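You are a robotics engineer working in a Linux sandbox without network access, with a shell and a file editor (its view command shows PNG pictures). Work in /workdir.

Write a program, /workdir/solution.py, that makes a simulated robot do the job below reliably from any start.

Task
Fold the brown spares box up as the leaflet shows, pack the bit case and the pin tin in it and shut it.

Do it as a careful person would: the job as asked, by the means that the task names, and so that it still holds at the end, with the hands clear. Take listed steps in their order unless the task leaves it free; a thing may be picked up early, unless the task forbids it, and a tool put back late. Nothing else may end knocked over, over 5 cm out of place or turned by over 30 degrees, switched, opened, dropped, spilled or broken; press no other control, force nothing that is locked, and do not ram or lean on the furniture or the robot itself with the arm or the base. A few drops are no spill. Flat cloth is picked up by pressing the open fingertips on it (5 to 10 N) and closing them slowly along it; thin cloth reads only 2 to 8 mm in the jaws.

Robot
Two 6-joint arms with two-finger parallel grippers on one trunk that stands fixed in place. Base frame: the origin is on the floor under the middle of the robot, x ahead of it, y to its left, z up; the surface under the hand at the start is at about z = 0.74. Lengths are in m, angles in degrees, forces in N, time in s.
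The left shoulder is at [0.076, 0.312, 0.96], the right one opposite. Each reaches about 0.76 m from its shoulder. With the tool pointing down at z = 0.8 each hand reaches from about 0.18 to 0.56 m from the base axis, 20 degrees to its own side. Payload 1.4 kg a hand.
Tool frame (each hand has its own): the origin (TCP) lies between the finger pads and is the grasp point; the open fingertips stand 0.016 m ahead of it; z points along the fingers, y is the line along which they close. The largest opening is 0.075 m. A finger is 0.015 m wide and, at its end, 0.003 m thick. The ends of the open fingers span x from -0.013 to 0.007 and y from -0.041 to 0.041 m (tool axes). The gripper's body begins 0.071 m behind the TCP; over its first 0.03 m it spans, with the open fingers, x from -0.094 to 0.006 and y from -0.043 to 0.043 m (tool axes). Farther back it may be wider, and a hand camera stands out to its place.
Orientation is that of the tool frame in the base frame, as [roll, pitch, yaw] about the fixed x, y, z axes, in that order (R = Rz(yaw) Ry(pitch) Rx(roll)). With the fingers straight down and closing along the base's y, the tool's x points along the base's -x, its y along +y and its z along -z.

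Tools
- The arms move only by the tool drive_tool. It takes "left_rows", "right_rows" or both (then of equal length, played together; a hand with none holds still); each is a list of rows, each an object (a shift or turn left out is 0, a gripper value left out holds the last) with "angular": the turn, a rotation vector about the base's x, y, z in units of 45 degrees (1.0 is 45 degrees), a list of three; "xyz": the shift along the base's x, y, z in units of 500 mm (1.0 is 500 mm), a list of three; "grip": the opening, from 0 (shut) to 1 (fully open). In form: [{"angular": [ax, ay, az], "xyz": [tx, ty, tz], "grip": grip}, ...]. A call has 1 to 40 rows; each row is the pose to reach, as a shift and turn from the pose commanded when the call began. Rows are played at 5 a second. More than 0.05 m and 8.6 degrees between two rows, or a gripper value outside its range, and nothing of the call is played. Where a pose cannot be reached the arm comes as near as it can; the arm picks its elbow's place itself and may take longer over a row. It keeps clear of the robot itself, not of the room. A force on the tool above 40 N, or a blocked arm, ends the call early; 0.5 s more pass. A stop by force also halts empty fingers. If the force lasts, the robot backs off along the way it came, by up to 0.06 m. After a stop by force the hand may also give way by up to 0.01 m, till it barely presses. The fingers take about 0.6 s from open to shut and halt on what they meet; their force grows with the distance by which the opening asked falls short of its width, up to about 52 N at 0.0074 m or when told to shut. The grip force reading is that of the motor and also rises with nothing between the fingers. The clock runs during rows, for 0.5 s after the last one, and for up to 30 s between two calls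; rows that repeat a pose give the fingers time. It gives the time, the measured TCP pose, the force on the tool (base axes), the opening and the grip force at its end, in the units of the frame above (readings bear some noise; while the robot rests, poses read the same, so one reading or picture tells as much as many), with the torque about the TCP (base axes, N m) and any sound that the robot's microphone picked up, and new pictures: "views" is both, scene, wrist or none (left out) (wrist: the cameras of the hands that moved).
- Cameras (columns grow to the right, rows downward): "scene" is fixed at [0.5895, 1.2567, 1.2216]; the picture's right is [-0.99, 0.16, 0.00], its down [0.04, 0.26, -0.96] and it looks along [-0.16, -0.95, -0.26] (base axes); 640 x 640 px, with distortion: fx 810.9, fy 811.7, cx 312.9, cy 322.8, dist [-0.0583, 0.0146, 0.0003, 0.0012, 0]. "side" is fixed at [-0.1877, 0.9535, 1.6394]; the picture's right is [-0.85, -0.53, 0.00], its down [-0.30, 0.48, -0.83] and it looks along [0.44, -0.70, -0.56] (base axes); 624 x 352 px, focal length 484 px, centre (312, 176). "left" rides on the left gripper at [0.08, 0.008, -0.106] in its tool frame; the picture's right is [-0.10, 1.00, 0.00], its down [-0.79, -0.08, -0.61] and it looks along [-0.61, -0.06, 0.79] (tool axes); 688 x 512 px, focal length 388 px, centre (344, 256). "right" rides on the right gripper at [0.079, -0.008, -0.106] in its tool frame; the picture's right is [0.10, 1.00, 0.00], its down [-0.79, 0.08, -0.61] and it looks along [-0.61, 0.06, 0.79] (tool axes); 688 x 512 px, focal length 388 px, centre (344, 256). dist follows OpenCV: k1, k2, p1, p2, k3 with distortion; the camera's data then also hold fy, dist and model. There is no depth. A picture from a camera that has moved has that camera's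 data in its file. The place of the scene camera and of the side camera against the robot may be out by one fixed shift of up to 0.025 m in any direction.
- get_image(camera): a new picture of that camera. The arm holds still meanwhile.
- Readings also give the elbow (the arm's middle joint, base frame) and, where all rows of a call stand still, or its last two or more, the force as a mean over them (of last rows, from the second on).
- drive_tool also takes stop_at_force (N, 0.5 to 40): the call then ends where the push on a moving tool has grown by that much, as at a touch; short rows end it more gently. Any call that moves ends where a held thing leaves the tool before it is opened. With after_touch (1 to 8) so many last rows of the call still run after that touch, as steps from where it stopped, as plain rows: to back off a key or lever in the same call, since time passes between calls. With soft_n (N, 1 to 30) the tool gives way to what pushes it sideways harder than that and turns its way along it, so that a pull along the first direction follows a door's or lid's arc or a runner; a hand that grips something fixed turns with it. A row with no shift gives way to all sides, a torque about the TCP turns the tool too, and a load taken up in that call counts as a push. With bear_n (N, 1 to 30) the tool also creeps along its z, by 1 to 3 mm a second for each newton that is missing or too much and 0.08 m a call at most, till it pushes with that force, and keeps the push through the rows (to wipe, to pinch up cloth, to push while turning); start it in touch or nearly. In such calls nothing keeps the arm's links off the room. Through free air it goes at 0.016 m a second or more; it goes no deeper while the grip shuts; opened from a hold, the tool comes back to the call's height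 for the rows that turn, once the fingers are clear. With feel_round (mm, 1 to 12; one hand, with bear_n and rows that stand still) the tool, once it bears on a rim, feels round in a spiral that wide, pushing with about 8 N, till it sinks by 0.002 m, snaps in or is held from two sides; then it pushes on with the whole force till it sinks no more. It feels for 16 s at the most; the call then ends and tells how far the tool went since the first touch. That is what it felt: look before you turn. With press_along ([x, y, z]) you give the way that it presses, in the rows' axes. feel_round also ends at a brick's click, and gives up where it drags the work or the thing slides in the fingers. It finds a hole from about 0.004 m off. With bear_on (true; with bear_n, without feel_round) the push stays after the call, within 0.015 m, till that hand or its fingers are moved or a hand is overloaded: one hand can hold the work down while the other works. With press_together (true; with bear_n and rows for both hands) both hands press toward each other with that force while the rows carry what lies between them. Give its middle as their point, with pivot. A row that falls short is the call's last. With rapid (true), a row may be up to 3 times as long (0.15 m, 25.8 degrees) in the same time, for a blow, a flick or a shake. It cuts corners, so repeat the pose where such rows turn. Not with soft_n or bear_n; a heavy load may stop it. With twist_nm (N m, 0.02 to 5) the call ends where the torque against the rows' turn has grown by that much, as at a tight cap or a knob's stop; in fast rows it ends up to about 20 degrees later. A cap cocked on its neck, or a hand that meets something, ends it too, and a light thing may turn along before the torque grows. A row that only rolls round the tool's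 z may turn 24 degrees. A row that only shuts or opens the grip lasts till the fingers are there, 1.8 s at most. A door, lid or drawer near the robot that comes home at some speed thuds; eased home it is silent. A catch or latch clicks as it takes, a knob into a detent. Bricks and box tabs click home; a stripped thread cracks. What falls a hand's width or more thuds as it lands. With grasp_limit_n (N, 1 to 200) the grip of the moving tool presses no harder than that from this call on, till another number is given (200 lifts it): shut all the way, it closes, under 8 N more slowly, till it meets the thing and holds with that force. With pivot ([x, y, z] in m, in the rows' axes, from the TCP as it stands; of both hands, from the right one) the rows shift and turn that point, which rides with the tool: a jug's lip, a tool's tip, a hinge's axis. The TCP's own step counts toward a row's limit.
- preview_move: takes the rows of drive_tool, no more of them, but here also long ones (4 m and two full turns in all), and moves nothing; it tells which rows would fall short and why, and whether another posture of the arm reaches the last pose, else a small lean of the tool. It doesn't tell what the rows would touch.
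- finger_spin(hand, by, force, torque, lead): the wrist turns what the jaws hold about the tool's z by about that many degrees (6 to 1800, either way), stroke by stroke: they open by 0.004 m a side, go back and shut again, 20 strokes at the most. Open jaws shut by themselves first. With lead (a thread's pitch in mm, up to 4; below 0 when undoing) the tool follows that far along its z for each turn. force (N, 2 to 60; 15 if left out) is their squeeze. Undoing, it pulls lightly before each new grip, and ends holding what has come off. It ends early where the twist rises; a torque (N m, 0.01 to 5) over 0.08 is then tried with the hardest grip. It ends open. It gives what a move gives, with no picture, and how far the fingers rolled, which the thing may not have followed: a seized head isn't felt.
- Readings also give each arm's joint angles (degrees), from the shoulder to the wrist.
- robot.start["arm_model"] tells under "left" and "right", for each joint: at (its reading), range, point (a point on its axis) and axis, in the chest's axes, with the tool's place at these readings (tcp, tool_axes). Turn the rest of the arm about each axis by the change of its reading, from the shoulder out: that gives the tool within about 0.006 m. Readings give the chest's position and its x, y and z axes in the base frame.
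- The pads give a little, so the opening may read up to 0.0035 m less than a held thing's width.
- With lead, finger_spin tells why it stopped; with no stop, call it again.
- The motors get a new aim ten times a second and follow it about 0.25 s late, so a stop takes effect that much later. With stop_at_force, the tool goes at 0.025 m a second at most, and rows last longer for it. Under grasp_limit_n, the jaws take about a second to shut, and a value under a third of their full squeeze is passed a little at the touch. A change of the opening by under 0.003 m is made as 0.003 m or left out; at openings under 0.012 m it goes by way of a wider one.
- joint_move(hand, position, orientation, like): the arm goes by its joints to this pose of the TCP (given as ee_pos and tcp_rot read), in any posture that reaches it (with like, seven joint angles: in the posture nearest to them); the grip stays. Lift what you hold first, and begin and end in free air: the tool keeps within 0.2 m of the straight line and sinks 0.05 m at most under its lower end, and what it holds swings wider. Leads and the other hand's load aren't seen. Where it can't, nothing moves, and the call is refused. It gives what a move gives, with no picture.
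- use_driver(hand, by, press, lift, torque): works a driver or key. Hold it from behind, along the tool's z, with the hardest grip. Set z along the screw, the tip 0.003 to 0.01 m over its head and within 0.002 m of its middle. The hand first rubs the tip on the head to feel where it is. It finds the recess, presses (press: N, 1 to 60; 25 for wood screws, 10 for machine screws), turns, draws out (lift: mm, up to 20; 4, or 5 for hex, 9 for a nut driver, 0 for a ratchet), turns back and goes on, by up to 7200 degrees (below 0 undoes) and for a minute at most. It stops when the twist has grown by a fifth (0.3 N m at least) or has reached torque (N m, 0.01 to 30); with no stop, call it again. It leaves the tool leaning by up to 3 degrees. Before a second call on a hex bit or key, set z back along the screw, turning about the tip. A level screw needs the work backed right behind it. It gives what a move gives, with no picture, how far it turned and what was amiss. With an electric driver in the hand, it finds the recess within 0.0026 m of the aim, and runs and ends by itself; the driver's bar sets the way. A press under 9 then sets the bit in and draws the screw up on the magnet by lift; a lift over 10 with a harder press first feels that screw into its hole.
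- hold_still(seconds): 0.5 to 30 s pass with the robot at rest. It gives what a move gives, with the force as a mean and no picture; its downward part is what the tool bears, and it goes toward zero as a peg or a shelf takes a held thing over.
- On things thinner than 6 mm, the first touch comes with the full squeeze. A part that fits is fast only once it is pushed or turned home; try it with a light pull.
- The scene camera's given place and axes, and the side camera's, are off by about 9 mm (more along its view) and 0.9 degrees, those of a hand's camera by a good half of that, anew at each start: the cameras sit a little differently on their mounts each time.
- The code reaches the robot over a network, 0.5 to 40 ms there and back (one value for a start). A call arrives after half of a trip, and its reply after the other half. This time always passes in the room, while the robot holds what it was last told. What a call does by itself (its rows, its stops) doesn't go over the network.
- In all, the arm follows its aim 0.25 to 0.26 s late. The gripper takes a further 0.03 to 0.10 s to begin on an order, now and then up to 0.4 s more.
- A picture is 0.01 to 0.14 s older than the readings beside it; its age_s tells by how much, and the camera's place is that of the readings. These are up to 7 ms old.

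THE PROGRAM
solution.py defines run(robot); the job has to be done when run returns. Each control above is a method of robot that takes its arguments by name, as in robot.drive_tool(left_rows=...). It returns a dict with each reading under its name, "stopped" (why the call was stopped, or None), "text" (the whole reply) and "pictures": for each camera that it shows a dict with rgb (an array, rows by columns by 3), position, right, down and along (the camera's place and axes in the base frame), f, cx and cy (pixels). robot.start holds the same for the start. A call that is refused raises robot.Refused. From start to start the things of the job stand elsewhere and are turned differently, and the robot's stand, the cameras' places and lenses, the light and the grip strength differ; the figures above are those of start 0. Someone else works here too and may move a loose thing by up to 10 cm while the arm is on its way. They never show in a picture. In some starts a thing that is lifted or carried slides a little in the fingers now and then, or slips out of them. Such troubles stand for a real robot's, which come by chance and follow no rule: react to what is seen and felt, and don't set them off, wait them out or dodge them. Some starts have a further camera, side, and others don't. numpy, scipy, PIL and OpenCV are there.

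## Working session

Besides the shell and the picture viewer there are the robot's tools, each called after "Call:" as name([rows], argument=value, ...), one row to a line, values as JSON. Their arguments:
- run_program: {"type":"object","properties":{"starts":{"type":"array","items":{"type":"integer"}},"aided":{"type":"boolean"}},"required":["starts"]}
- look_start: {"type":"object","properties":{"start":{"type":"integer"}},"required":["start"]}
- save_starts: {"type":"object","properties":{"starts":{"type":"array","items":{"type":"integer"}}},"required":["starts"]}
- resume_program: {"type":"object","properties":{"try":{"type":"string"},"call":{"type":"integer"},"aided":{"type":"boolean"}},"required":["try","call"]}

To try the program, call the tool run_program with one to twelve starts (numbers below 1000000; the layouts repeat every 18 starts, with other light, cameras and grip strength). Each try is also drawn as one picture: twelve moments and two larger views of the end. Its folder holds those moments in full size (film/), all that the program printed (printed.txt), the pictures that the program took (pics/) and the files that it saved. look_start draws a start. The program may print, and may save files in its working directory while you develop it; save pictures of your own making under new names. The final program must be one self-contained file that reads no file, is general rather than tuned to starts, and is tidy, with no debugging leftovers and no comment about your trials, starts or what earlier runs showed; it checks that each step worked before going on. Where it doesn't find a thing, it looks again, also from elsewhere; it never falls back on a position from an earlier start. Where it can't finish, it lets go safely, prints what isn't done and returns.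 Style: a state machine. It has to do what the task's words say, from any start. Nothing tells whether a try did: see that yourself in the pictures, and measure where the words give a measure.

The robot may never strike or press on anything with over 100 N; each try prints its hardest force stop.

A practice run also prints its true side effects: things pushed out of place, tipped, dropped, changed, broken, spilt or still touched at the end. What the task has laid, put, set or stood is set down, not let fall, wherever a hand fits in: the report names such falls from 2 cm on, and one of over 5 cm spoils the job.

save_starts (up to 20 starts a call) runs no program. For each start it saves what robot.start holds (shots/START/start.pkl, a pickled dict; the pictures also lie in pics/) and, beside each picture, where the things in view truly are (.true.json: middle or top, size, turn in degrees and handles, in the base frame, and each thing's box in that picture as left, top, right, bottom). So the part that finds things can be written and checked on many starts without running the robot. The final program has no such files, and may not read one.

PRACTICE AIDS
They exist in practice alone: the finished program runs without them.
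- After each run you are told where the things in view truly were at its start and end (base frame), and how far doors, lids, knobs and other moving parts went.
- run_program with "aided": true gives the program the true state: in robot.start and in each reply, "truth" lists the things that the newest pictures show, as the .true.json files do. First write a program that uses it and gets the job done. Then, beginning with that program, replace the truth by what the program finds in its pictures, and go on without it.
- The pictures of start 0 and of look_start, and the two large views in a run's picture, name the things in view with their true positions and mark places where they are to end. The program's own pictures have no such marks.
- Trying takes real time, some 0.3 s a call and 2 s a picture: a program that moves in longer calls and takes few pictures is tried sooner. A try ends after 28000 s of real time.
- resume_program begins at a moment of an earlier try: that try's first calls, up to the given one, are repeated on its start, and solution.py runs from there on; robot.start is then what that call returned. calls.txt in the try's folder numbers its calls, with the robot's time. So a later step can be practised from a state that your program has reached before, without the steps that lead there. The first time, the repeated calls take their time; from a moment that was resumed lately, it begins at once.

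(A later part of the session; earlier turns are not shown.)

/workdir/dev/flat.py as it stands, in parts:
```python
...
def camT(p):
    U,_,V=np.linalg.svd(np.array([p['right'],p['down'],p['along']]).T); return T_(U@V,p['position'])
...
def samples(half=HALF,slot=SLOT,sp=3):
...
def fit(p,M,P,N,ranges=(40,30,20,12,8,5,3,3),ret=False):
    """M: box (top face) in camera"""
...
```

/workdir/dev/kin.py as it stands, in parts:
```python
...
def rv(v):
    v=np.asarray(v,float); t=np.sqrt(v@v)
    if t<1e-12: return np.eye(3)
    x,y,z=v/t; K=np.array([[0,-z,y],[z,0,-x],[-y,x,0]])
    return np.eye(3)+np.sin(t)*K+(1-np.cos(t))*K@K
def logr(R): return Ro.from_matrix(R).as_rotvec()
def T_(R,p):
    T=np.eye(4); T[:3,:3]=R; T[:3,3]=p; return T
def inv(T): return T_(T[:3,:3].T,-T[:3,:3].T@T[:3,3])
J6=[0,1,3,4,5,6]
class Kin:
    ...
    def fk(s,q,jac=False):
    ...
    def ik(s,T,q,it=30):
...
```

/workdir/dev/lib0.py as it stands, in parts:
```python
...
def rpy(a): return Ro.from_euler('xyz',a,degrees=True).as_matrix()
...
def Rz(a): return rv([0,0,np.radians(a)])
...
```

View /tmp/v.png

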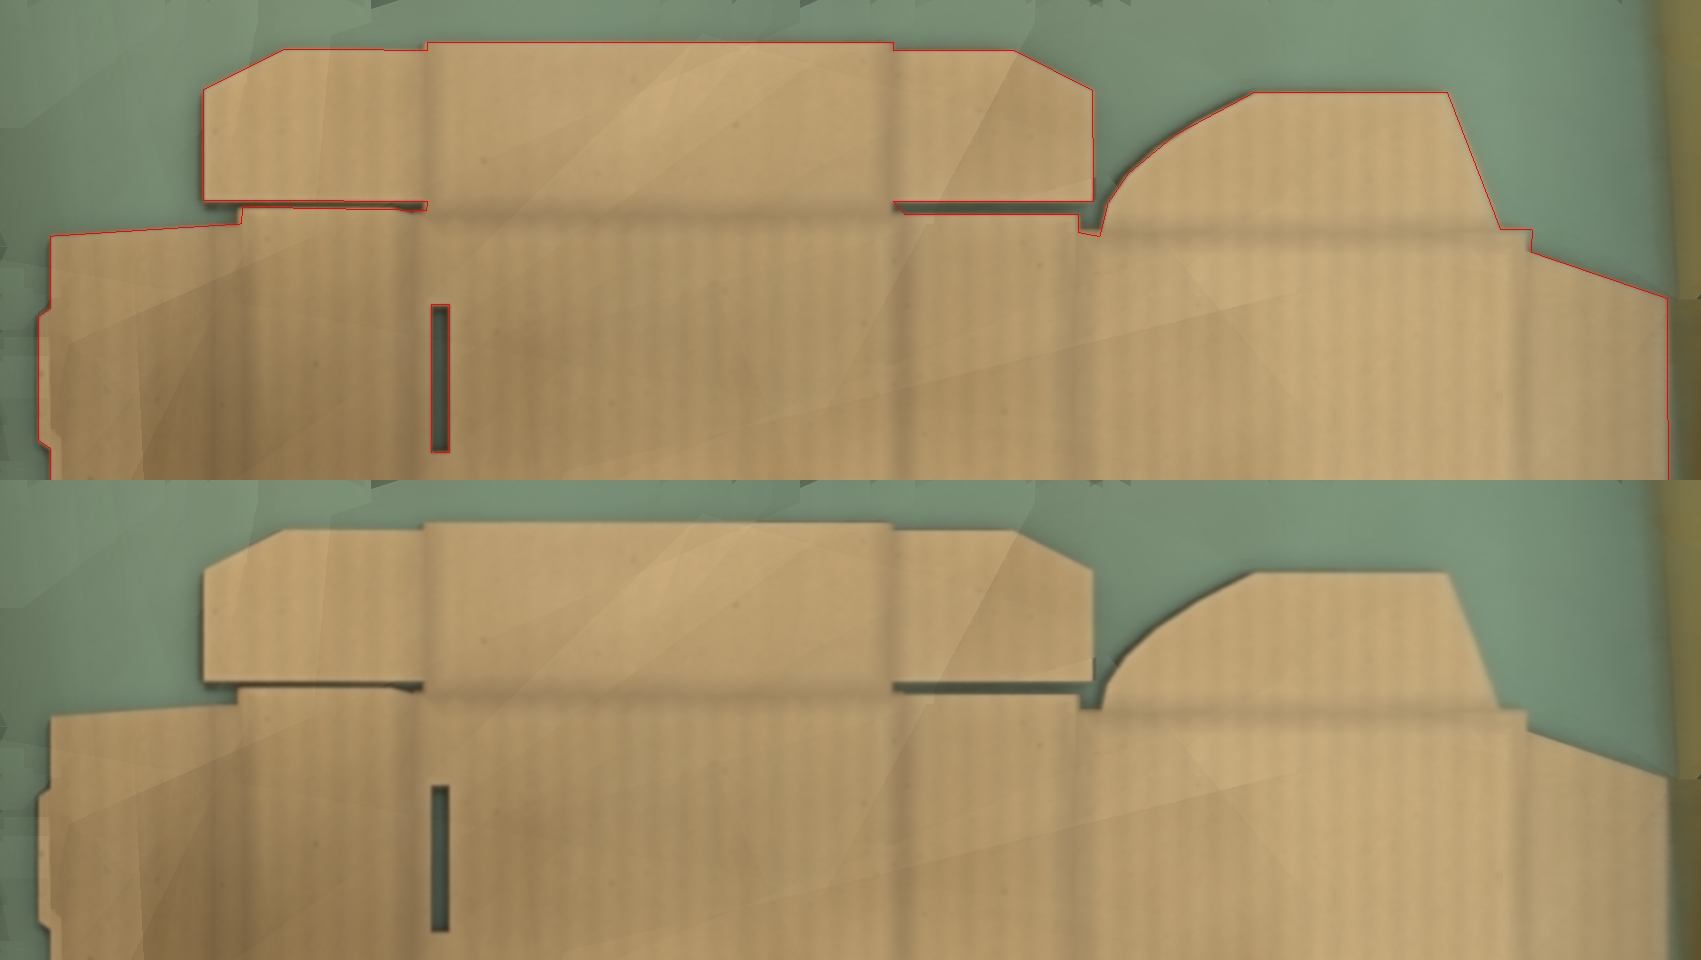

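```bash
cd /workdir; python3 - <<'E'
import re
s=open('dev/flat.py').read()
s=re.sub(r'HALF=.*\n','HALF=np.array([(-152.4,0),(-152.4,33),(-155.4,35),(-155.4,66),(-152.4,68),(-152.4,86.3),(-104.6,89.4),(-104.6,93.4),(-61.5,93.0),(-58.2,95.1),(-114,95.1),(-114,123),(-93.8,133.1),(-58.2,133.1),(-58.2,135),(58.2,135),(58.2,133),(89,133),(108.9,122.9),(108.9,95),(58.2,95),(61.5,91.8),(104.5,91.8),(104.5,87.3),(110.6,87.3),(112.6,94.4),(118,102.2),(129.4,111.6),(149.2,122.3),(197.8,122.3),(211.1,87.9),(218,87.9),(218.5,82.4),(253.1,70.6),(253.1,0)])\n',s)
s=re.sub(r'SLOT=.*\n','SLOT=np.array([(-56.8,32.3),(-52.5,32.3),(-52.5,69.2),(-56.8,69.2),(-56.8,32.3)])\n',s,count=1)
open('dev/flat.py','w').write(s)
E
cat > dev/calfit.py <<'E'
import sys; sys.path.insert(0,'dev')
from flat import *
from scipy.optimize import least_squares
np.set_printoptions(linewidth=200,suppress=True,precision=2)
PP=pickle.load(open(sys.argv[1],'rb')); D=PP['data']; st=PP['start']
b=[t for t in st['truth'] if t['name']=='brown spares box'][0]
B=T_(Rz(b['yaw']+90),[*b['centre'][:2],0.743])
P,N,I=samples(sp=2)
K={h:Kin(st,h) for h in('left','right')}
HE={h:inv(T_(rpy(st[h+'_tcp_rot']),st[h+'_ee_pos']))@camT(st['pictures'][h]) for h in K}
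obs=[]; prev={}
for i,d in enumerate(D):
    p=d['pic']; h=d['h']; r=fit(p,inv(camT(p))@B,P,N,ret=True)
    T=camT(p)@inv(HE[h]); q=K[h].ik(T,np.radians(np.array(d['o'][h+'_joint angles'])[J6]))[0]
    dq=q-prev.get(h,q); prev[h]=q
    if r is None: continue
    M,ok,y,n,e,H=r
    if (abs(e)<1).mean()<0.9 or ok.sum()<150: continue
    obs.append(dict(h=h,q=q,dq=dq,M=M,H=H,i=i,T=T))
print(len(obs),'of',len(D))
def grav(k,q):
    T,J,Pj=k.fk(q,True); A=J[3:].T
    pts=[(1,0.5*(Pj[1]+Pj[2]),1.4),(2,0.5*(Pj[2]+Pj[3]),1.0),(3,Pj[4],0.45),(4,Pj[5],0.4),(5,T[:3,3]+T[:3,:3]@[-0.02,0,-0.11],0.8)]
    t=np.zeros(6)
    for j,c,m in pts: t[:j+1]+=(np.cross(c-Pj[:j+1],[0,0,-9.81*m])*A[:j+1]).sum(1)
    return t
for o in obs: o['g']=grav(K[o['h']],o['q'])
def X6(x): return T_(rv(x[3:]),x[:3])
def run(use):
    def pred(x,o):
        a=x[3:].reshape(2,-1)[int(o['h']=='right')]
        dq=a[6:12]+use[0]*a[12:18]*o['g']+use[1]*a[18:24]*np.sign(o['dq'])+use[2]*a[24:30]*np.sign(o['g'])+use[3]*a[30:36]*(o['q']-[0,.7,1.2,1.,1.57,0])
        return X6(use[4]*a[36:42])@K[o['h']].fk(o['q']+dq)@HE[o['h']]@X6(a[:6]), T_(Rz(np.degrees(x[2])),[x[0],x[1],0])@B
    def err(x,o):
        C,Bx=pred(x,o); E=o['M']@inv(inv(C)@Bx); return np.r_[E[:3,3],logr(E[:3,:3])]
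    def res(x):
        out=[]
        for o in obs:
            e=err(x,o); e[:3]+=np.cross(e[3:],[0,0,0.13]); out.append(e/np.r_[[1e-3]*3,[np.radians(.25)]*3])
        return np.r_[np.concatenate(out),x[:3]/[.002,.002,.005],x[3:]/np.tile(np.r_[[.005]*3,[.01]*3,[.05]*6,[.05]*6,[.02]*12,[.03]*6,[.005]*3,[.01]*3],2)]
    r=least_squares(res,np.zeros(3+84),x_scale=0.01,max_nfev=8)
    e=r.fun[:6*len(obs)].reshape(-1,6); print(use,'rms mm',e[:,:3].std(0),'deg',e[:,3:].std(0)*.25)
    for a in r.x[3:].reshape(2,-1): print('   he',a[:3]*1000,np.degrees(a[3:6]),'off',np.degrees(a[6:12]),*[np.degrees(a[12+6*j:18+6*j]) for j in range(4) if use[j]],a[36:39]*1000 if use[4] else '',np.degrees(a[39:42]) if use[4] else '')
for use in eval(sys.argv[2]): run(use)
E
python3 dev/calfit.py runs/003_start1/cal.pkl "[(0,0,0,0,0),(1,0,0,0,0),(1,1,0,0,0),(1,0,1,0,0),(1,0,0,1,0),(1,0,0,0,1),(1,1,1,1,1)]"
```

```text
48 of 48
(0, 0, 0, 0, 0) rms mm [0.7  0.99 0.85] deg [0.18 0.19 0.11]
   he [-2.78 -2.01 -1.81] [ 0.24 -0.01  0.1 ] off [ 0.88  0.12  0.33 -3.17  1.01 -0.2 ]  
   he [-1.35  3.01 -9.69] [-0.56  0.16  0.29] off [-0.5   0.14  0.08 -0.99  1.27  2.31]  
(1, 0, 0, 0, 0) rms mm [0.66 0.98 0.8 ] deg [0.16 0.18 0.11]
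   he [-2.7  -2.55 -1.41] [ 0.31 -0.04  0.07] off [ 0.9  -0.07  1.5  -3.18  1.04 -0.2 ] [-0.    0.01 -0.22  0.25  0.58 -0.25]  
   he [-1.34  2.28 -9.02] [-0.5   0.17  0.3 ] off [-0.52 -0.22 -0.04 -0.94  1.25  2.28] [ 0.    0.02  0.01  0.39  0.38 -0.99]  
(1, 1, 0, 0, 0) rms mm [0.6  0.95 0.77] deg [0.14 0.16 0.12]
   he [-2.73 -2.54 -1.19] [ 0.22 -0.05  0.07] off [ 0.9  -0.06  1.71 -3.16  1.08 -0.17] [ 0.    0.01 -0.25  0.27  0.14 -0.18] [-0.   -0.01 -0.03  0.01 -0.18 -0.04]  
   he [-1.31  2.05 -8.8 ] [-0.52  0.17  0.3 ] off [-0.51 -0.51 -0.01 -0.9   1.29  2.35] [ 0.    0.05  0.01  0.38  0.14 -0.66] [ 0.04 -0.06 -0.02 -0.03 -0.02 -0.02]  
(1, 0, 1, 0, 0) rms mm [0.66 0.99 0.79] deg [0.16 0.18 0.12]
   he [-2.71 -2.53 -1.44] [ 0.32 -0.04  0.07] off [ 0.89 -0.06  1.3  -3.22  1.04 -0.21] [-0.    0.01 -0.22  0.2   0.7   0.06] [-0.   -0.01  0.21  0.06 -0.02 -0.02]  
   he [-1.31  2.28 -9.04] [-0.49  0.17  0.3 ] off [-0.52 -0.18 -0.05 -0.95  1.26  2.28] [ 0.    0.02  0.01  0.31  0.51 -0.95] [ 0.   -0.03 -0.01  0.05 -0.03 -0.  ]  
(1, 0, 0, 1, 0) rms mm [0.63 0.95 0.79] deg [0.15 0.17 0.1 ]
   he [-2.72 -3.36 -0.19] [ 0.12 -0.04  0.07] off [ 0.54  0.55  1.66 -3.03  1.09 -0.09] [-0.   -0.08 -0.16  0.06 -0.76  0.77] [ 0.46  0.54 -0.33 -0.46 -0.7  -0.03]  
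   he [-1.28  1.9  -8.59] [-0.47  0.15  0.29] off [-0.5   0.05 -0.15 -0.9   1.26  2.36] [-0.   -0.01  0.04  0.39  0.61 -0.64] [ 0.29  0.31 -0.02 -0.13  0.24  0.04]  
(1, 0, 0, 0, 1) rms mm [0.65 0.77 0.72] deg [0.13 0.19 0.1 ]
   he [-2.41 -3.25 -0.84] [ 0.38 -0.05  0.04] off [ 0.63  0.24  0.53 -3.21  0.62  0.02] [-0.    0.02 -0.09  0.33  1.   -0.5 ] [-0.81  4.56 -0.5 ] [ 0.17 -0.58  0.09]
   he [-1.34  2.27 -8.9 ] [-0.45  0.17  0.3 ] off [-0.07  0.21 -0.37 -0.81  1.05  2.39] [ 0.    0.03  0.01  0.47  0.66 -0.96] [ 0.67 -0.22 -0.94] [ 0.02 -0.46  0.04]
(1, 1, 1, 1, 1) rms mm [0.53 0.71 0.68] deg [0.11 0.16 0.1 ]
   he [-2.49 -4.13  0.42] [ 0.19 -0.08  0.03] off [ 0.18  0.22  0.61 -3.12  0.67 -0.09] [-0.   -0.02 -0.02 -0.23 -0.19  0.66] [-0.04 -0.04 -0.06 -0.01 -0.19  0.14] [-0.    0.03  0.1   0.17  0.01  0.02] [ 0.53  0.32 -0.18 -0.59 -0.26 -0.  ] [-0.24  4.11 -0.24] [ 0.2  -0.57  0.07]
   he [-1.31  1.92 -8.34] [-0.49  0.18  0.31] off [-0.15  0.27 -0.65 -0.75  1.1   2.43] [-0.    0.02  0.09  0.21  0.38 -0.17] [ 0.   -0.05 -0.04 -0.04 -0.04 -0.01] [-0.    0.04 -0.1   0.05 -0.01 -0.01] [ 0.19  0.27  0.1  -0.11 -0.04  0.05] [ 0.88 -0.03 -0.39] [ 0.03 -0.47  0.05]
```

```bash
cd /workdir; cat > /tmp/a.py <<'E'
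import pickle,cv2,numpy as np
D=pickle.load(open('runs/003_start1/cal.pkl','rb'))['data']
def g(im): return (255*(im/255.)**0.55).astype('u1')
a=[cv2.resize(g(D[i]['pic']['rgb']),None,fx=1.4,fy=1.4,interpolation=cv2.INTER_CUBIC)[250:] for i in (26,20)]
b=[cv2.resize(g(D[i]['pic']['rgb'])[y:y+80,x:x+80],(481,481),interpolation=cv2.INTER_CUBIC) for i,x,y in ((26,195,185),(26,405,200),(20,310,210),(47,255,190))]
b=np.hstack(b); a=np.hstack(a)[:,:b.shape[1]]
cv2.imwrite('/tmp/v.png',np.vstack([a,b])[...,::-1])
E
python3 /tmp/a.py
```

```text
(no output)
```

View /tmp/v.png

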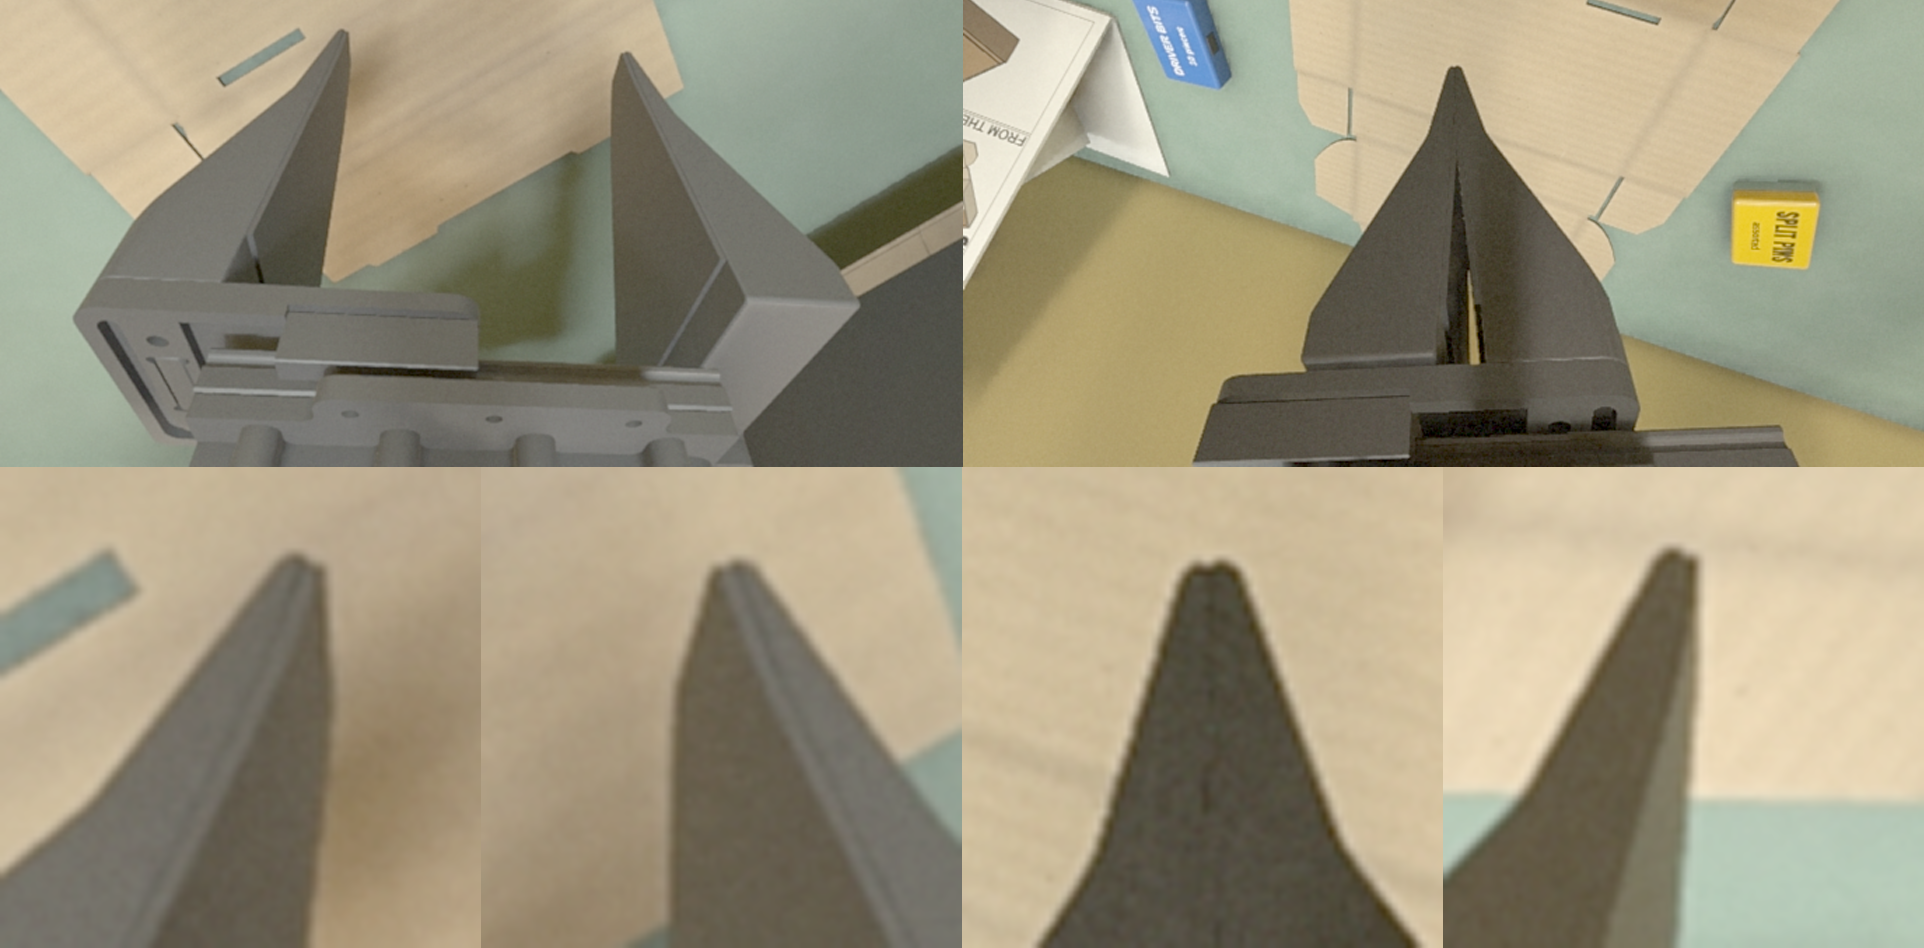

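```bash
cd /workdir; cat > /tmp/a.py <<'E'
import sys; sys.path.insert(0,'dev')
from flat import *
np.set_printoptions(linewidth=200,suppress=True,precision=1)
PP=pickle.load(open('runs/003_start1/cal.pkl','rb')); D=PP['data']; st=PP['start']
HE={h:inv(T_(rpy(st[h+'_tcp_rot']),st[h+'_ee_pos']))@camT(st['pictures'][h]) for h in ('left','right')}
print(np.round(HE['left'],4).tolist(),np.round(HE['right'],4).tolist())
C=HE['right']@T_(rv(np.radians([-0.56,0.16,0.29])),np.array([-1.35,3.01,-9.69])/1000)
CL=HE['left']@T_(rv(np.radians([0.24,0,0.1])),np.array([-2.78,-2.01,-1.81])/1000)
def ray(C,x,y): return C[:3,:3]@[(x-344)/387.7,(y-256)/387.7,1]
def hit(C,x,y,ax,val): d=ray(C,x,y); return (C[:3,3]+d*(val-C[ax,3])/d[ax])*1000
for x,y in [(343,31),(312,78),(295,98),(148,210),(75,315),(627,53),(660,98),(680,120),(843,270),(860,300),(748,300),(220,280)]: print('x=6',hit(C,x/1.4,(y+250)/1.4,0,0.006))
for x,y in [(349,40),(350,65),(322,285),(250,235)]: print('y-',hit(C,x/1.4,(y+250)/1.4,1,-0.0375))
for x,y in [(622,55),(612,85),(617,360),(722,260)]: print('y+',hit(C,x/1.4,(y+250)/1.4,1,0.0375))
# tips
def tips(im,n):
    g=im.max(2).astype('f4'); m=(cv2.GaussianBlur(g,(0,0),.7)<0.5*(np.median(g[150:200,200:500])+45)).astype('u1'); m[:180]=0; m[300:]=0;m[:,:180]=0;m[:,520:]=0
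    k,l,s,c=cv2.connectedComponentsWithStats(m); out=[]
    for j in np.argsort(-s[1:,4])[:n]+1:
        ys,xs=np.where(l==j); t=ys<=ys.min()+1; out.append((xs[t].mean(),ys.min()-.5))
    return sorted(out)
for CC,ii in ((CL,(5,20,22)),(C,(31,42,47))):
  for i in ii:
    w=D[i]['o'][D[i]['h']+'_grip_width']; t=tips(D[i]['pic']['rgb'],2 if w>.01 else 1); print(w,np.array(t).ravel(),[hit(CC,*x,2,0.016) for x in t])
E
python3 /tmp/a.py
```

```text
[[-0.0971, -0.7889, -0.6068, 0.0787], [0.9953, -0.0761, -0.0604, 0.0076], [0.0015, -0.6098, 0.7925, -0.1059], [0.0, 0.0, 0.0, 1.0]] [[0.0978, -0.7885, -0.6073, 0.0782], [0.9952, 0.0777, 0.0593, -0.0073], [0.0004, -0.6102, 0.7923, -0.1055], [0.0, 0.0, 0.0, 1.0]]
x=6 [  6.  -37.9  10.5]
x=6 [  6.  -40.7 -11.5]
x=6 [  6.  -42.6 -19.4]
x=6 [  6.  -58.4 -52.9]
x=6 [  6.  -59.3 -72.4]
x=6 [ 6.  38.8 10.9]
x=6 [ 6.  42.6 -9.1]
x=6 [  6.   45.2 -17.3]
x=6 [  6.   63.  -57.3]
x=6 [  6.   62.7 -63.2]
x=6 [  6.   42.6 -64.3]
x=6 [  6.  -41.8 -65.6]
y- [  0.5 -37.5  15.1]
y- [ -7.4 -37.5  14.4]
y- [-42.3 -37.5 -34. ]
y- [ 12.4 -37.5 -61.8]
y+ [ 5.4 37.5 10.6]
y+ [-5.3 37.5 11.4]
y+ [-47.2  37.5 -47.6]
y+ [ 11.3  37.5 -60.7]
0.0749 [231.  179.5 460.5 217.5] [array([ 25.7, -39.6,  16. ]), array([ 2.5, 40.3, 16. ])]
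0.0 [351.2 225.5] [array([ 2.9, -0. , 16. ])]
0.0381 [294.7 229.5 408.7 221.5] [array([  3.3, -21.3,  16. ]), array([ 2.6, 21.4, 16. ])]
0.0749 [231.8 179.5 505.3 179.5] [array([ 11.3, -43.5,  16. ]), array([20.8, 57.9, 16. ])]
0.0 [473.5 199.5] [array([11.4, 48.6, 16. ])]
0.0381 [293.  203.5 378.3 210.5] [array([  3.1, -20.7,  16. ]), array([ 3.1, 12.7, 16. ])]
```

```bash
cd /workdir; cat > dev/p1_math.py <<'E'
import cv2
import numpy as np
from scipy.ndimage import map_coordinates
from scipy.optimize import least_squares
from scipy.spatial.transform import Rotation

MM = 1e-3
SIDES = {"left": 1, "right": -1}


# ---------------------------------------------------------------- geometry

def unit(v):
    v = np.asarray(v, float)
    return v / np.linalg.norm(v)


def expm(v):
    """Rotation matrix of a rotation vector."""
    x, y, z = v
    t = (x * x + y * y + z * z) ** 0.5
    if t < 1e-12:
        return np.eye(3)
    k = np.array([[0, -z, y], [z, 0, -x], [-y, x, 0]]) / t
    return np.eye(3) + np.sin(t) * k + (1 - np.cos(t)) * k @ k


def logm(r):
    return Rotation.from_matrix(r).as_rotvec()


def turn(axis, degrees):
    return expm(unit(axis) * np.radians(degrees))


def pose(r=None, p=(0, 0, 0)):
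    t = np.eye(4)
    if r is not None:
        t[:3, :3] = r
    t[:3, 3] = p
    return t


def inv(t):
    return pose(t[:3, :3].T, -t[:3, :3].T @ t[:3, 3])


def apply(t, points):
    return np.asarray(points, float) @ t[:3, :3].T + t[:3, 3]


def twist(x):
    return pose(expm(x[3:6]), x[:3])


def about(point, axis, degrees):
    """The motion that turns space about a line."""
    r = turn(axis, degrees)
    return pose(r, point - r @ point)


def blend(a, b, s):
    r = expm(s * logm(b[:3, :3] @ a[:3, :3].T)) @ a[:3, :3]
    return pose(r, a[:3, 3] + s * (b[:3, 3] - a[:3, 3]))


def gap(a, b):
    """Distance (m) and angle (degrees) between two poses."""
    return (np.linalg.norm(a[:3, 3] - b[:3, 3]),
            np.degrees(np.linalg.norm(logm(a[:3, :3] @ b[:3, :3].T))))


def squared(m):
    u, _, v = np.linalg.svd(m)
    return u @ v


def flat_pose(x, y, yaw, z):
    return pose(expm((0, 0, yaw)), (x, y, z))


def yaw_of(t):
    return np.arctan2(t[1, 0], t[0, 0])


def wrap(degrees):
    return (degrees + 180) % 360 - 180


X, Y, Z = np.eye(3)
DOWN = np.diag([-1.0, 1.0, -1.0])


def grip_frame(heading, lean=0.0, toward=0.0):
    """Tool orientation: fingers down, the camera looking along `heading`,
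    then leant so that the tips point `lean` degrees to the bearing `toward`."""
    axis = np.cross(turn(Z, toward) @ X, Z)
    return turn(axis, lean) @ turn(Z, heading) @ DOWN

E
cat > dev/p2_arm.py <<'E'

# ---------------------------------------------------------------- arms

JOINTS = [0, 1, 3, 4, 5, 6]
MAX_OPENING = 0.075


class Arm:
    """One arm: its kinematics, its calibration and the pose last commanded.
    `read` poses are those of the motors, `true` poses are calibrated."""

    def __init__(self, start, side):
        self.side, self.sign = side, SIDES[side]
        model, chest = start["arm_model"][side], np.array(start["chest position"])
        self.q0 = np.radians(np.array(model["at"])[JOINTS])
        self.limits = np.radians(np.array(model["range"])[JOINTS])
        self.points = np.array(model["point"])[JOINTS] + chest
        self.axes = np.array([unit(a) for a in np.array(model["axis"])[JOINTS]])
        self.tool0 = pose(squared(np.array(model["tool_axes"]).T), model["tcp"] + chest)
        self.offsets = np.zeros(6)
        self.mount_error = np.zeros(6)
        self.take(start)
        self.mount = inv(self.read) @ camera_pose(start["pictures"][side])
        self.command = self.read
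        self.grip = self.opening

    def take(self, reply):
        key = self.side + "_"
        rot = Rotation.from_euler("xyz", reply[key + "tcp_rot"], degrees=True)
        self.read = pose(rot.as_matrix(), reply[key + "ee_pos"])
        self.q = np.radians(np.array(reply[key + "joint angles"])[JOINTS])
        self.force = np.array(reply[key + "force"])
        self.opening = reply[key + "grip_width"]

    def chain(self, q):
        """Tool pose, joint axes and joint points for joint angles q."""
        r, p, axes, points = np.eye(3), np.zeros(3), [], []
        for axis, point, angle in zip(self.axes, self.points, q - self.q0):
            axes.append(r @ axis)
            points.append(r @ point + p)
            step = expm(axis * angle)
            p = p + r @ (point - step @ point)
            r = r @ step
        return pose(r, p) @ self.tool0, np.array(axes), np.array(points)

    def fk(self, q):
        return self.chain(q)[0]

    def ik(self, target, q=None):
        """Joint angles and their margin to the limits (degrees; < 0: out of reach)."""
        if q is None:
            away = target[:2, 3] - self.points[0, :2]
            q = [-self.sign * np.arctan2(away[1], away[0]), 0.6, 1.0, 1.0, 1.57, 0.0]
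        q, weight = np.array(q, float), np.array([1, 1, 1, 0.2, 0.2, 0.2])
        for _ in range(25):
            t, axes, points = self.chain(q)
            error = np.r_[target[:3, 3] - t[:3, 3], logm(target[:3, :3] @ t[:3, :3].T)]
            if np.abs(error).max() < 2e-5:
                q[5] = np.radians(wrap(np.degrees(q[5])))
                return q, np.degrees(min((q - self.limits[:, 0]).min(), (self.limits[:, 1] - q).min()))
            jac = np.vstack([np.cross(axes, t[:3, 3] - points).T, axes.T]) * weight[:, None]
            step = np.linalg.solve(jac.T @ jac + 1e-6 * np.eye(6), jac.T @ (error * weight))
            q += step * min(1, 0.5 / np.abs(step).max())
        return q, -90.0

    def to_true(self, read):
        return self.fk(self.ik(read, self.q)[0] + self.offsets)

    def to_read(self, true, q=None):
        """The pose to command, the joint angles and their margin, for a true pose."""
        q = self.ik(true, q)[0]
        read = self.fk(q - self.offsets)
        slack = np.minimum(q - self.offsets - self.limits[:, 0], self.limits[:, 1] - q + self.offsets)
        return read, q, np.degrees(slack.min()) if gap(self.fk(q), true)[0] < MM else -90.0

    @property
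    def tool(self):
        return self.to_true(self.read)

    @property
    def aim(self):
        return self.to_true(self.command)

    @property
    def eye(self):
        return self.mount @ twist(self.mount_error)


def camera_pose(picture):
    axes = np.array([picture["right"], picture["down"], picture["along"]]).T
    return pose(squared(axes), picture["position"])

E
cat > dev/x_rig.py <<'E'

import pickle, os, sys
np.set_printoptions(linewidth=200,suppress=True,precision=1)
sys.path.insert(0,'/workdir/dev')
TIP=np.array([-0.002,0,0.016])
class G:
    def __init__(s,robot):
        s.robot=robot; s.arms={h:Arm(robot.start,h) for h in SIDES}; s.last=robot.start; s.n=0; s.truth={}; s.tr(robot.start)
    def tr(s,o):
        for t in o.get('truth') or []: s.truth[t['name'].replace('brown spares box','B')]=t
    def take(s,o):
        s.last=o; s.n+=1; s.tr(o)
        for a in s.arms.values(): a.take(o)
    def save(s):
        r=s.robot; s.robot=None; s.last=None; pickle.dump({**s.__dict__,'arms':{h:a.__dict__ for h,a in s.arms.items()}},open(f'state{s.n}.pkl','wb')); s.robot=r; print('saved',s.n)
    @staticmethod
    def load(robot,f):
        s=G.__new__(G); s.__dict__=pickle.load(open(f,'rb')); s.robot=robot
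        for h,d in list(s.arms.items()): a=Arm.__new__(Arm); a.__dict__=d; s.arms[h]=a
        return s
    def play(s,paths,speed=0.1,spin=35,hold=1,log=True,**k):
        """paths: side -> list of true pose or (pose, opening)"""
        n=max(len(p) for p in paths.values()); seq={h:[] for h in paths}; cur={h:(s.arms[h].aim,s.arms[h].grip) for h in paths}
        for i in range(n):
            nxt={}
            for h,p in paths.items():
                w=p[min(i,len(p)-1)]; w=w if isinstance(w,tuple) else (w,cur[h][1]); nxt[h]=(cur[h][0] if w[0] is None else w[0],w[1])
            m=1
            for h in paths:
                d,a=gap(cur[h][0],nxt[h][0]); m=max(m,int(np.ceil(max(d/speed*5,a/spin*5,abs(cur[h][1]-nxt[h][1])/0.025)-1e-6)))
            for h in paths: seq[h]+=[(blend(cur[h][0],nxt[h][0],(j+1)/m),cur[h][1]+(nxt[h][1]-cur[h][1])*(j+1)/m) for j in range(m)]
            cur=nxt
        for h in paths:
            a=s.arms[h]; q=a.q; out=[]; mm=99
            for T,g in seq[h]:
                c,q,m=a.to_read(T,q); out.append((c,g)); mm=min(mm,m)
            if mm<1: print('  !! margin',h,round(mm,1),np.degrees(q))
            seq[h]=out+[out[-1]]*hold
        N=len(next(iter(seq.values())))
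        for i in range(0,N,40):
            rows={}
            for h in paths:
                c0=s.arms[h].command
                rows[h+'_rows']=[dict(xyz=list((c[:3,3]-c0[:3,3])/0.5),angular=list(np.degrees(logm(c[:3,:3]@c0[:3,:3].T))/45),grip=float(np.clip(g/MAX_OPENING,0,1))) for c,g in seq[h][i:i+40]]
            o=s.robot.drive_tool(**rows,**k); s.take(o)
            for h in paths:
                a=s.arms[h]; a.command,a.grip=seq[h][i:i+40][-1]
                if o['stopped'] or 'out of reach' in o['text']: a.command=a.read
            extra=[l for l in o['text'].split('\n') if not l.startswith(('t:','left_','right_','chest','head p','left joints allow','right joints allow'))]
            if extra or o['stopped']: print('  >>',o['stopped'],extra)
            if o['stopped']: break
        if log:
            for h in paths:
                a=s.arms[h]; print(f'#{s.n}',h[0],'tip',apply(inv(s.B)@a.tool,TIP)*1000,'lag',s.B[:3,:3].T@(a.read[:3,3]-a.command[:3,3])*1000,'F',s.B[:3,:3].T@a.force,'w',round(a.opening*1000,1))
        return o
    def pic(s,h):
        o=s.robot.get_image(camera=h); s.n+=1; s.tr(o); return o['pictures'][h]
    def show(s,*cams):
        for c in cams: s.pic(c)
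        b=s.truth['B']; T=flat_pose(*b['centre'][:2],np.radians(b['yaw']+90),b['centre'][2]); d=inv(s.B)@T
        print('   truth box',d[:3,3]*1000,round(np.degrees(yaw_of(d)),1),'tilt',b['tilt'],{''.join(w[0] for w in k[2:].split()):round(t['now']) for k,t in s.truth.items() if abs(t.get('now',0))>=1})
    def at(s,tip,heading,lean=0,toward=0,off=(0,0,0)):
        R=grip_frame(heading,lean,toward); return s.B@pose(R,np.array(tip)*MM-R@(TIP+np.array(off)*MM))
    def jm(s,h,T):
        a=s.arms[h]; c=a.to_read(T)[0]
        o=s.robot.joint_move(hand=h,position=list(c[:3,3]),orientation=list(Rotation.from_matrix(c[:3,:3]).as_euler('xyz',degrees=True))); s.take(o); a.command=c
    def park(s,h): return pose(grip_frame(0,15),[0.22,SIDES[h]*0.40,0.98])
    def calibrate(s):
        import flat
        b=s.truth['B']; B=flat_pose(*b['centre'][:2],np.radians(b['yaw']+90),0.743); s.B=B.copy(); s.B[2,3]=0.74
        P,N,I=flat.samples(sp=2); obs=[]; rng=np.random.default_rng(0)
        s.play({h:[s.park(h)] for h in SIDES},speed=0.2,log=False)
        for h,a in s.arms.items():
            V=[]
            for roll in (-100,-70,-35,0,35,70,100,0):
                for _ in range(500):
                    tgt=apply(B,[rng.uniform(-.03,.08),0,0]); head=np.degrees(np.arctan2(tgt[1]-a.sign*.3,tgt[0]-.06))
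                    R=turn(Z,head)@turn(Y,-rng.uniform(0,30))@turn(X,rng.uniform(-25,25))@turn(Z,roll*a.sign)@DOWN
                    cam=tgt-R@[-.38,0,.92]*rng.uniform(.2,.3); p=cam-R@[.08,0,-.106]
                    if p[2]>0.8 and cam[2]>0.86 and p[1]*a.sign>-.08 and p[0]>.24 and a.ik(pose(R,p))[1]>3: V.append(pose(R,p)); break
            for T in V:
                s.play({h:[T]},speed=0.2,hold=2,log=False); p=s.pic(h)
                r=flat.fit(p,inv(camera_pose(p))@B,P,N,ret=True)
                if r is None or (abs(r[4])<1).mean()<0.85: print('bad view'); continue
                obs.append((h,a.ik(camera_pose(p)@inv(a.mount),a.q)[0],r[0]))
            s.play({h:[s.park(h)]},speed=0.2,log=False)
        def res(x):
            out=[]; Bx=B@flat_pose(*x[:3],0)
            for h,q,M in obs:
                a=s.arms[h]; y=x[3:].reshape(2,12)[int(h=='right')]
                E=M@inv(Bx)@a.fk(q+y[6:])@a.mount@twist(y[:6]); w=logm(E[:3,:3])
                out+=[(E[:3,3]+np.cross(w,[0,0,.15]))/5e-4,w/np.radians(.15)]
            return np.r_[np.concatenate(out),x[:3]/[.01,.01,.03],x[3:]/np.tile([.004]*3+[.007]*3+[.01]*3+[.035]*3,2)]
        r=least_squares(res,np.zeros(27),x_scale=.01,max_nfev=8); x=r.x
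        print('cal rms',r.fun[:6*len(obs)].std().round(2),x[:3]*1000)
        for a,y in zip(s.arms.values(),x[3:].reshape(2,12)): a.mount_error,a.offsets=y[:6],y[6:]; print(y[:3]*1000,np.degrees(y[3:]))
        s.B=s.B@flat_pose(*x[:3],0)
E
cat > dev/e.py <<'E'
def run(robot):
    g=G(robot); g.calibrate(); g.save()
    at=g.at
    g.play({'right':[(at((0,-40,80),20,20,70),0)],'left':[(at((0,150,60),0,25,-90),0)]},speed=.2)
    for z in (15,8,5,3,1,-1,-3,-6):
        g.play({'right':[at((0,-40,z),20,20,70)],'left':[at((0,145,z),0,25,-90)]},speed=.05)
    g.play({'left':[at((0,145,0),0,25,-90)]},speed=.05); g.save()
    for v,z in ((139,0),(136,0),(133,0),(131,0),(131,4),(130,8),(126,14),(118,20)):
        g.play({'left':[at((0,v,z),0,25,-90)]},speed=.02); g.show('left')
E
cat dev/p1_math.py dev/p2_arm.py dev/x_rig.py dev/e.py > solution.py
```

```text
(no output)
```

Call:
run_program(starts=[1], aided=true)

```text
start 1: the program ran to its end; ended at 75 s after 61 calls; force stops 0; side effects: spares is still touched; picture: runs/004_start1/film.png
truly, at the start (base frame, m): brown spares box middle [0.407, -0.049, 0.741], turned -94.0 degrees; bit case middle [0.448, -0.266, 0.749], turned -175.0 degrees; brown spares box inside top [0.409, -0.049, 0.743], turned -94.0 degrees; pin tin middle [0.47, 0.129, 0.749], turned 23.0 degrees; brown spares box right front ear middle [0.315, -0.157, 0.741], turned to -0.0 degrees (shut 90.0, open 0.0); brown spares box right side middle [0.4, -0.162, 0.741], turned to 0.0 degrees (shut 90.0, open 0.0); brown spares box right back ear middle [0.482, -0.167, 0.741], turned to 0.0 degrees (shut 90.0, open 0.0); brown spares box front wall middle [0.324, -0.044, 0.741], turned to -0.0 degrees (shut 90.0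, open 0.0); brown spares box wall top middle [0.299, -0.042, 0.741], turned to -0.0 degrees (shut 90.0, open 0.0); brown spares box inner wall middle [0.275, -0.041, 0.741], turned to 0.0 degrees (shut 90.0, open 0.0); brown spares box back wall middle [0.49, -0.055, 0.741], turned to -0.0 degrees (shut 90.0, open 0.0); brown spares box right lid wing middle [0.564, -0.162, 0.741], turned to 0.0 degrees (shut 90.0, open 0.0); brown spares box left front ear middle [0.329, 0.069, 0.741], turned to -0.0 degrees (shut 90.0, open 0.0); brown spares box lid middle [0.568, -0.06, 0.741], turned to -0.0 degrees (shut 90.0, open 0.0); brown spares box left side middle [0.414, 0.064, 0.741], turned to 0.0 degrees (shut 90.0, open 0.0); box leaflet middle [0.533, -0.546, 0.873], turned -94.0 degrees
truly, at the end (base frame, m): brown spares box middle [0.407, -0.049, 0.741], turned -94.0 degrees; bit case middle [0.448, -0.266, 0.749], turned -175.0 degrees; brown spares box inside top [0.409, -0.049, 0.743], turned -94.0 degrees; pin tin middle [0.47, 0.129, 0.749], turned 23.0 degrees; brown spares box left side middle [0.414, 0.064, 0.741], turned to 0.0 degrees (shut 90.0, open 0.0); brown spares box right side middle [0.4, -0.162, 0.741], turned to 0.0 degrees (shut 90.0, open 0.0); brown spares box left front ear middle [0.329, 0.069, 0.742], turned to 0.0 degrees (shut 90.0, open 0.0); brown spares box left back ear middle [0.497, 0.058, 0.741], turned to 0.0 degrees (shut 90.0, open 0.0); brown spares box front wall middle [0.324, -0.044, 0.741], turned to 0.0 degrees (shut 90.0, open 0.0); brown spares box back wall middle [0.49, -0.055, 0.741], turned to 0.0 degrees (shut 90.0, open 0.0); brown spares box right back ear middle [0.482, -0.167, 0.741], turned to 0.0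 degrees (shut 90.0, open 0.0); brown spares box right front ear middle [0.315, -0.157, 0.742], turned to 0.0 degrees (shut 90.0, open 0.0); brown spares box wall top middle [0.299, -0.042, 0.742], turned to -0.0 degrees (shut 90.0, open 0.0); brown spares box inner wall middle [0.275, -0.041, 0.742], turned to -0.0 degrees (shut 90.0, open 0.0); brown spares box lid middle [0.568, -0.059, 0.742], turned to -0.0 degrees (shut 90.0, open 0.0); brown spares box left lid wing middle [0.577, 0.043, 0.742], turned to -0.0 degrees (shut 90.0, open 0.0)
truly, parts that move: brown spares box right front ear turns from 90 (shut) to 0 (open) degrees: -0 at the start, -0 to -0 on the way, 0 at the end; brown spares box right side turns from 90 (shut) to 0 (open) degrees: 0 at the start, 0 to 0 on the way, 0 at the end; brown spares box right back ear turns from 90 (shut) to 0 (open) degrees: 0 at the start, 0 to 0 on the way, 0 at the end; brown spares box front wall turns from 90 (shut) to 0 (open) degrees: -0 at the start, -0 to -0 on the way, 0 at the end; brown spares box wall top turns from 90 (shut) to 0 (open) degrees: -0 at the start, -0 to -0 on the way, -0 at the end; brown spares box inner wall turns from 90 (shut) to 0 (open) degrees: 0 at the start, 0 to 0 on the way, -0 at the end; brown spares box back wall turns from 90 (shut) to 0 (open) degrees: -0 at the start, -0 to -0 on the way, 0 at the end; brown spares box right lid wing turns from 90 (shut) to 0 (open) degrees: 0 at the start, 0 to 0 on the way, 0 at the end
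2.8 -4.8 -0.4] [ 0.3 -0.1  0.   0.8 -0.2  0.2 -2.8  1.1 -0. ]
[-1.2  1.8 -8.1] [-0.5  0.3  0.3 -0.5 -0.  -0.1 -0.7  1.3  2.1]
saved 35
#36 r tip [ -0.2 -42.8  80.7] lag [-0.2 -2.7  0.7] F [ 0.4 -2.  -0.9] w 0.0
#36 l tip [ -3.  152.8  59.4] lag [-3.   2.7 -0.5] F [-0.7 -0.8  0.3] w 0.0
#37 r tip [  2.3 -39.9  17.3] lag [2.3 0.1 2.3] F [0.6 0.  0.3] w 0.0
#37 l tip [  1.6 147.1  17.5] lag [1.5 2.1 2.4] F [0.4 0.4 0.3] w 0.0
#38 r tip [  1.8 -40.7   9.7] lag [ 1.7 -0.6  1.7] F [-0.6 -0.7 -0.4] w 0.0
#38 l tip [  2.1 146.5  10.5] lag [1.9 1.5 2.4] F [-1.9  1.3  1. ] w 0.0
#39 r tip [  2.3 -40.1   8. ] lag [ 2.2 -0.1  2.9] F [ 0.7 -0.1  0.4] w 0.0
#39 l tip [  1.9 146.5   7.6] lag [1.7 1.5 2.5] F [-0.1  0.2  0.2] w 0.0
#40 r tip [  2.3 -40.3   5.1] lag [ 2.2 -0.3  2.1] F [-0.4 -0.1 -0.3] w 0.0
#40 l tip [  1.7 146.1   5.4] lag [1.6 1.1 2.3] F [0.5 0.3 0.4] w 0.0
#41 r tip [  2.3 -40.3   5. ] lag [ 2.2 -0.3  4. ] F [1.1 0.4 1.4] w 0.0
#41 l tip [  1.6 146.2   4. ] lag [1.5 1.2 2.9] F [ 0.1 -0.2  0.4] w 0.0
#42 r tip [  2.7 -40.6   4.9] lag [ 2.6 -0.5  5.9] F [1.2 0.6 2.4] w 0.0
#42 l tip [  1.7 146.    2.4] lag [1.6 1.  3.3] F [-1.9  0.7  1. ] w 0.0
#43 r tip [  2.3 -40.3   4.6] lag [ 2.2 -0.3  7.6] F [-0.4 -1.7  2.9] w 0.0
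#43 l tip [  0.9 145.9  -0.3] lag [0.9 0.9 2.6] F [0.2 0.7 1.3] w 0.0
#44 r tip [  2.3 -40.2   4.4] lag [ 2.2 -0.2 10.4] F [-1.1 -1.3  5.9] w 0.0
#44 l tip [  1.  146.   -0.3] lag [1.  1.  5.6] F [-1.   1.3  2.4] w 0.0
#45 l tip [  0.6 145.9  -0.2] lag [ 0.6  0.8 -0.2] F [-0.3  0.1 -0.1] w 0.0
saved 45
#46 l tip [ -1.  140.7   0.1] lag [-1.   1.7  0.2] F [-0.2  0.7  0.7] w 0.0
   truth box [-8.5  3.1  1. ] 0.2 tilt 0 {}
#48 l tip [ -0.2 136.9   1.1] lag [-0.2  0.9  1.1] F [0.2 0.3 0.7] w 0.0
   truth box [-8.5  3.1  1. ] 0.2 tilt 0 {}
#50 l tip [ -0.3 134.1   1.5] lag [-0.3  1.1  1.5] F [-0.9  0.3  0.7] w 0.0
   truth box [-8.5  3.1  1. ] 0.2 tilt 0 {}
#52 l tip [ -0.2 133.5   1.5] lag [-0.2  2.4  1.5] F [-1.6  1.2  1.1] w 0.0
   truth box [-8.5  3.1  1. ] 0.2 tilt 0 {}
#54 l tip [ -0.7 133.1   2. ] lag [-0.7  2.1 -2. ] F [-0.2 -0.2 -1.5] w 0.0
   truth box [-8.5  3.1  1. ] 0.2 tilt 0 {}
#56 l tip [ -1.7 131.7   3.5] lag [-1.6  1.7 -4.4] F [ 0.1 -0.3 -0.3] w 0.0
   truth box [-8.5  3.1  1. ] 0.2 tilt 0 {}
#58 l tip [ -2.3 127.3   9.4] lag [-2.1  1.2 -4.5] F [-0.6  1.   0.2] w 0.0
   truth box [-8.5  3.1  1. ] 0.2 tilt 0 {}
#60 l tip [ -2.3 120.   15.6] lag [-2.1  1.9 -4.3] F [ 1.2 -0.  -0.3] w 0.0
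   truth box [-8.5  3.1  1. ] 0.2 tilt 0 {}
```

```bash
cd /workdir; cat runs/004*/printed.txt
```

```text
cal rms 0.96 [ 8.5 -3.1 -3.6]
[-2.8 -4.8 -0.4] [ 0.3 -0.1  0.   0.8 -0.2  0.2 -2.8  1.1 -0. ]
[-1.2  1.8 -8.1] [-0.5  0.3  0.3 -0.5 -0.  -0.1 -0.7  1.3  2.1]
saved 35
#36 r tip [ -0.2 -42.8  80.7] lag [-0.2 -2.7  0.7] F [ 0.4 -2.  -0.9] w 0.0
#36 l tip [ -3.  152.8  59.4] lag [-3.   2.7 -0.5] F [-0.7 -0.8  0.3] w 0.0
#37 r tip [  2.3 -39.9  17.3] lag [2.3 0.1 2.3] F [0.6 0.  0.3] w 0.0
#37 l tip [  1.6 147.1  17.5] lag [1.5 2.1 2.4] F [0.4 0.4 0.3] w 0.0
#38 r tip [  1.8 -40.7   9.7] lag [ 1.7 -0.6  1.7] F [-0.6 -0.7 -0.4] w 0.0
#38 l tip [  2.1 146.5  10.5] lag [1.9 1.5 2.4] F [-1.9  1.3  1. ] w 0.0
#39 r tip [  2.3 -40.1   8. ] lag [ 2.2 -0.1  2.9] F [ 0.7 -0.1  0.4] w 0.0
#39 l tip [  1.9 146.5   7.6] lag [1.7 1.5 2.5] F [-0.1  0.2  0.2] w 0.0
#40 r tip [  2.3 -40.3   5.1] lag [ 2.2 -0.3  2.1] F [-0.4 -0.1 -0.3] w 0.0
#40 l tip [  1.7 146.1   5.4] lag [1.6 1.1 2.3] F [0.5 0.3 0.4] w 0.0
#41 r tip [  2.3 -40.3   5. ] lag [ 2.2 -0.3  4. ] F [1.1 0.4 1.4] w 0.0
#41 l tip [  1.6 146.2   4. ] lag [1.5 1.2 2.9] F [ 0.1 -0.2  0.4] w 0.0
#42 r tip [  2.7 -40.6   4.9] lag [ 2.6 -0.5  5.9] F [1.2 0.6 2.4] w 0.0
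#42 l tip [  1.7 146.    2.4] lag [1.6 1.  3.3] F [-1.9  0.7  1. ] w 0.0
#43 r tip [  2.3 -40.3   4.6] lag [ 2.2 -0.3  7.6] F [-0.4 -1.7  2.9] w 0.0
#43 l tip [  0.9 145.9  -0.3] lag [0.9 0.9 2.6] F [0.2 0.7 1.3] w 0.0
#44 r tip [  2.3 -40.2   4.4] lag [ 2.2 -0.2 10.4] F [-1.1 -1.3  5.9] w 0.0
#44 l tip [  1.  146.   -0.3] lag [1.  1.  5.6] F [-1.   1.3  2.4] w 0.0
#45 l tip [  0.6 145.9  -0.2] lag [ 0.6  0.8 -0.2] F [-0.3  0.1 -0.1] w 0.0
saved 45
#46 l tip [ -1.  140.7   0.1] lag [-1.   1.7  0.2] F [-0.2  0.7  0.7] w 0.0
   truth box [-8.5  3.1  1. ] 0.2 tilt 0 {}
#48 l tip [ -0.2 136.9   1.1] lag [-0.2  0.9  1.1] F [0.2 0.3 0.7] w 0.0
   truth box [-8.5  3.1  1. ] 0.2 tilt 0 {}
#50 l tip [ -0.3 134.1   1.5] lag [-0.3  1.1  1.5] F [-0.9  0.3  0.7] w 0.0
   truth box [-8.5  3.1  1. ] 0.2 tilt 0 {}
#52 l tip [ -0.2 133.5   1.5] lag [-0.2  2.4  1.5] F [-1.6  1.2  1.1] w 0.0
   truth box [-8.5  3.1  1. ] 0.2 tilt 0 {}
#54 l tip [ -0.7 133.1   2. ] lag [-0.7  2.1 -2. ] F [-0.2 -0.2 -1.5] w 0.0
   truth box [-8.5  3.1  1. ] 0.2 tilt 0 {}
#56 l tip [ -1.7 131.7   3.5] lag [-1.6  1.7 -4.4] F [ 0.1 -0.3 -0.3] w 0.0
   truth box [-8.5  3.1  1. ] 0.2 tilt 0 {}
#58 l tip [ -2.3 127.3   9.4] lag [-2.1  1.2 -4.5] F [-0.6  1.   0.2] w 0.0
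   truth box [-8.5  3.1  1. ] 0.2 tilt 0 {}
#60 l tip [ -2.3 120.   15.6] lag [-2.1  1.9 -4.3] F [ 1.2 -0.  -0.3] w 0.0
   truth box [-8.5  3.1  1. ] 0.2 tilt 0 {}
```

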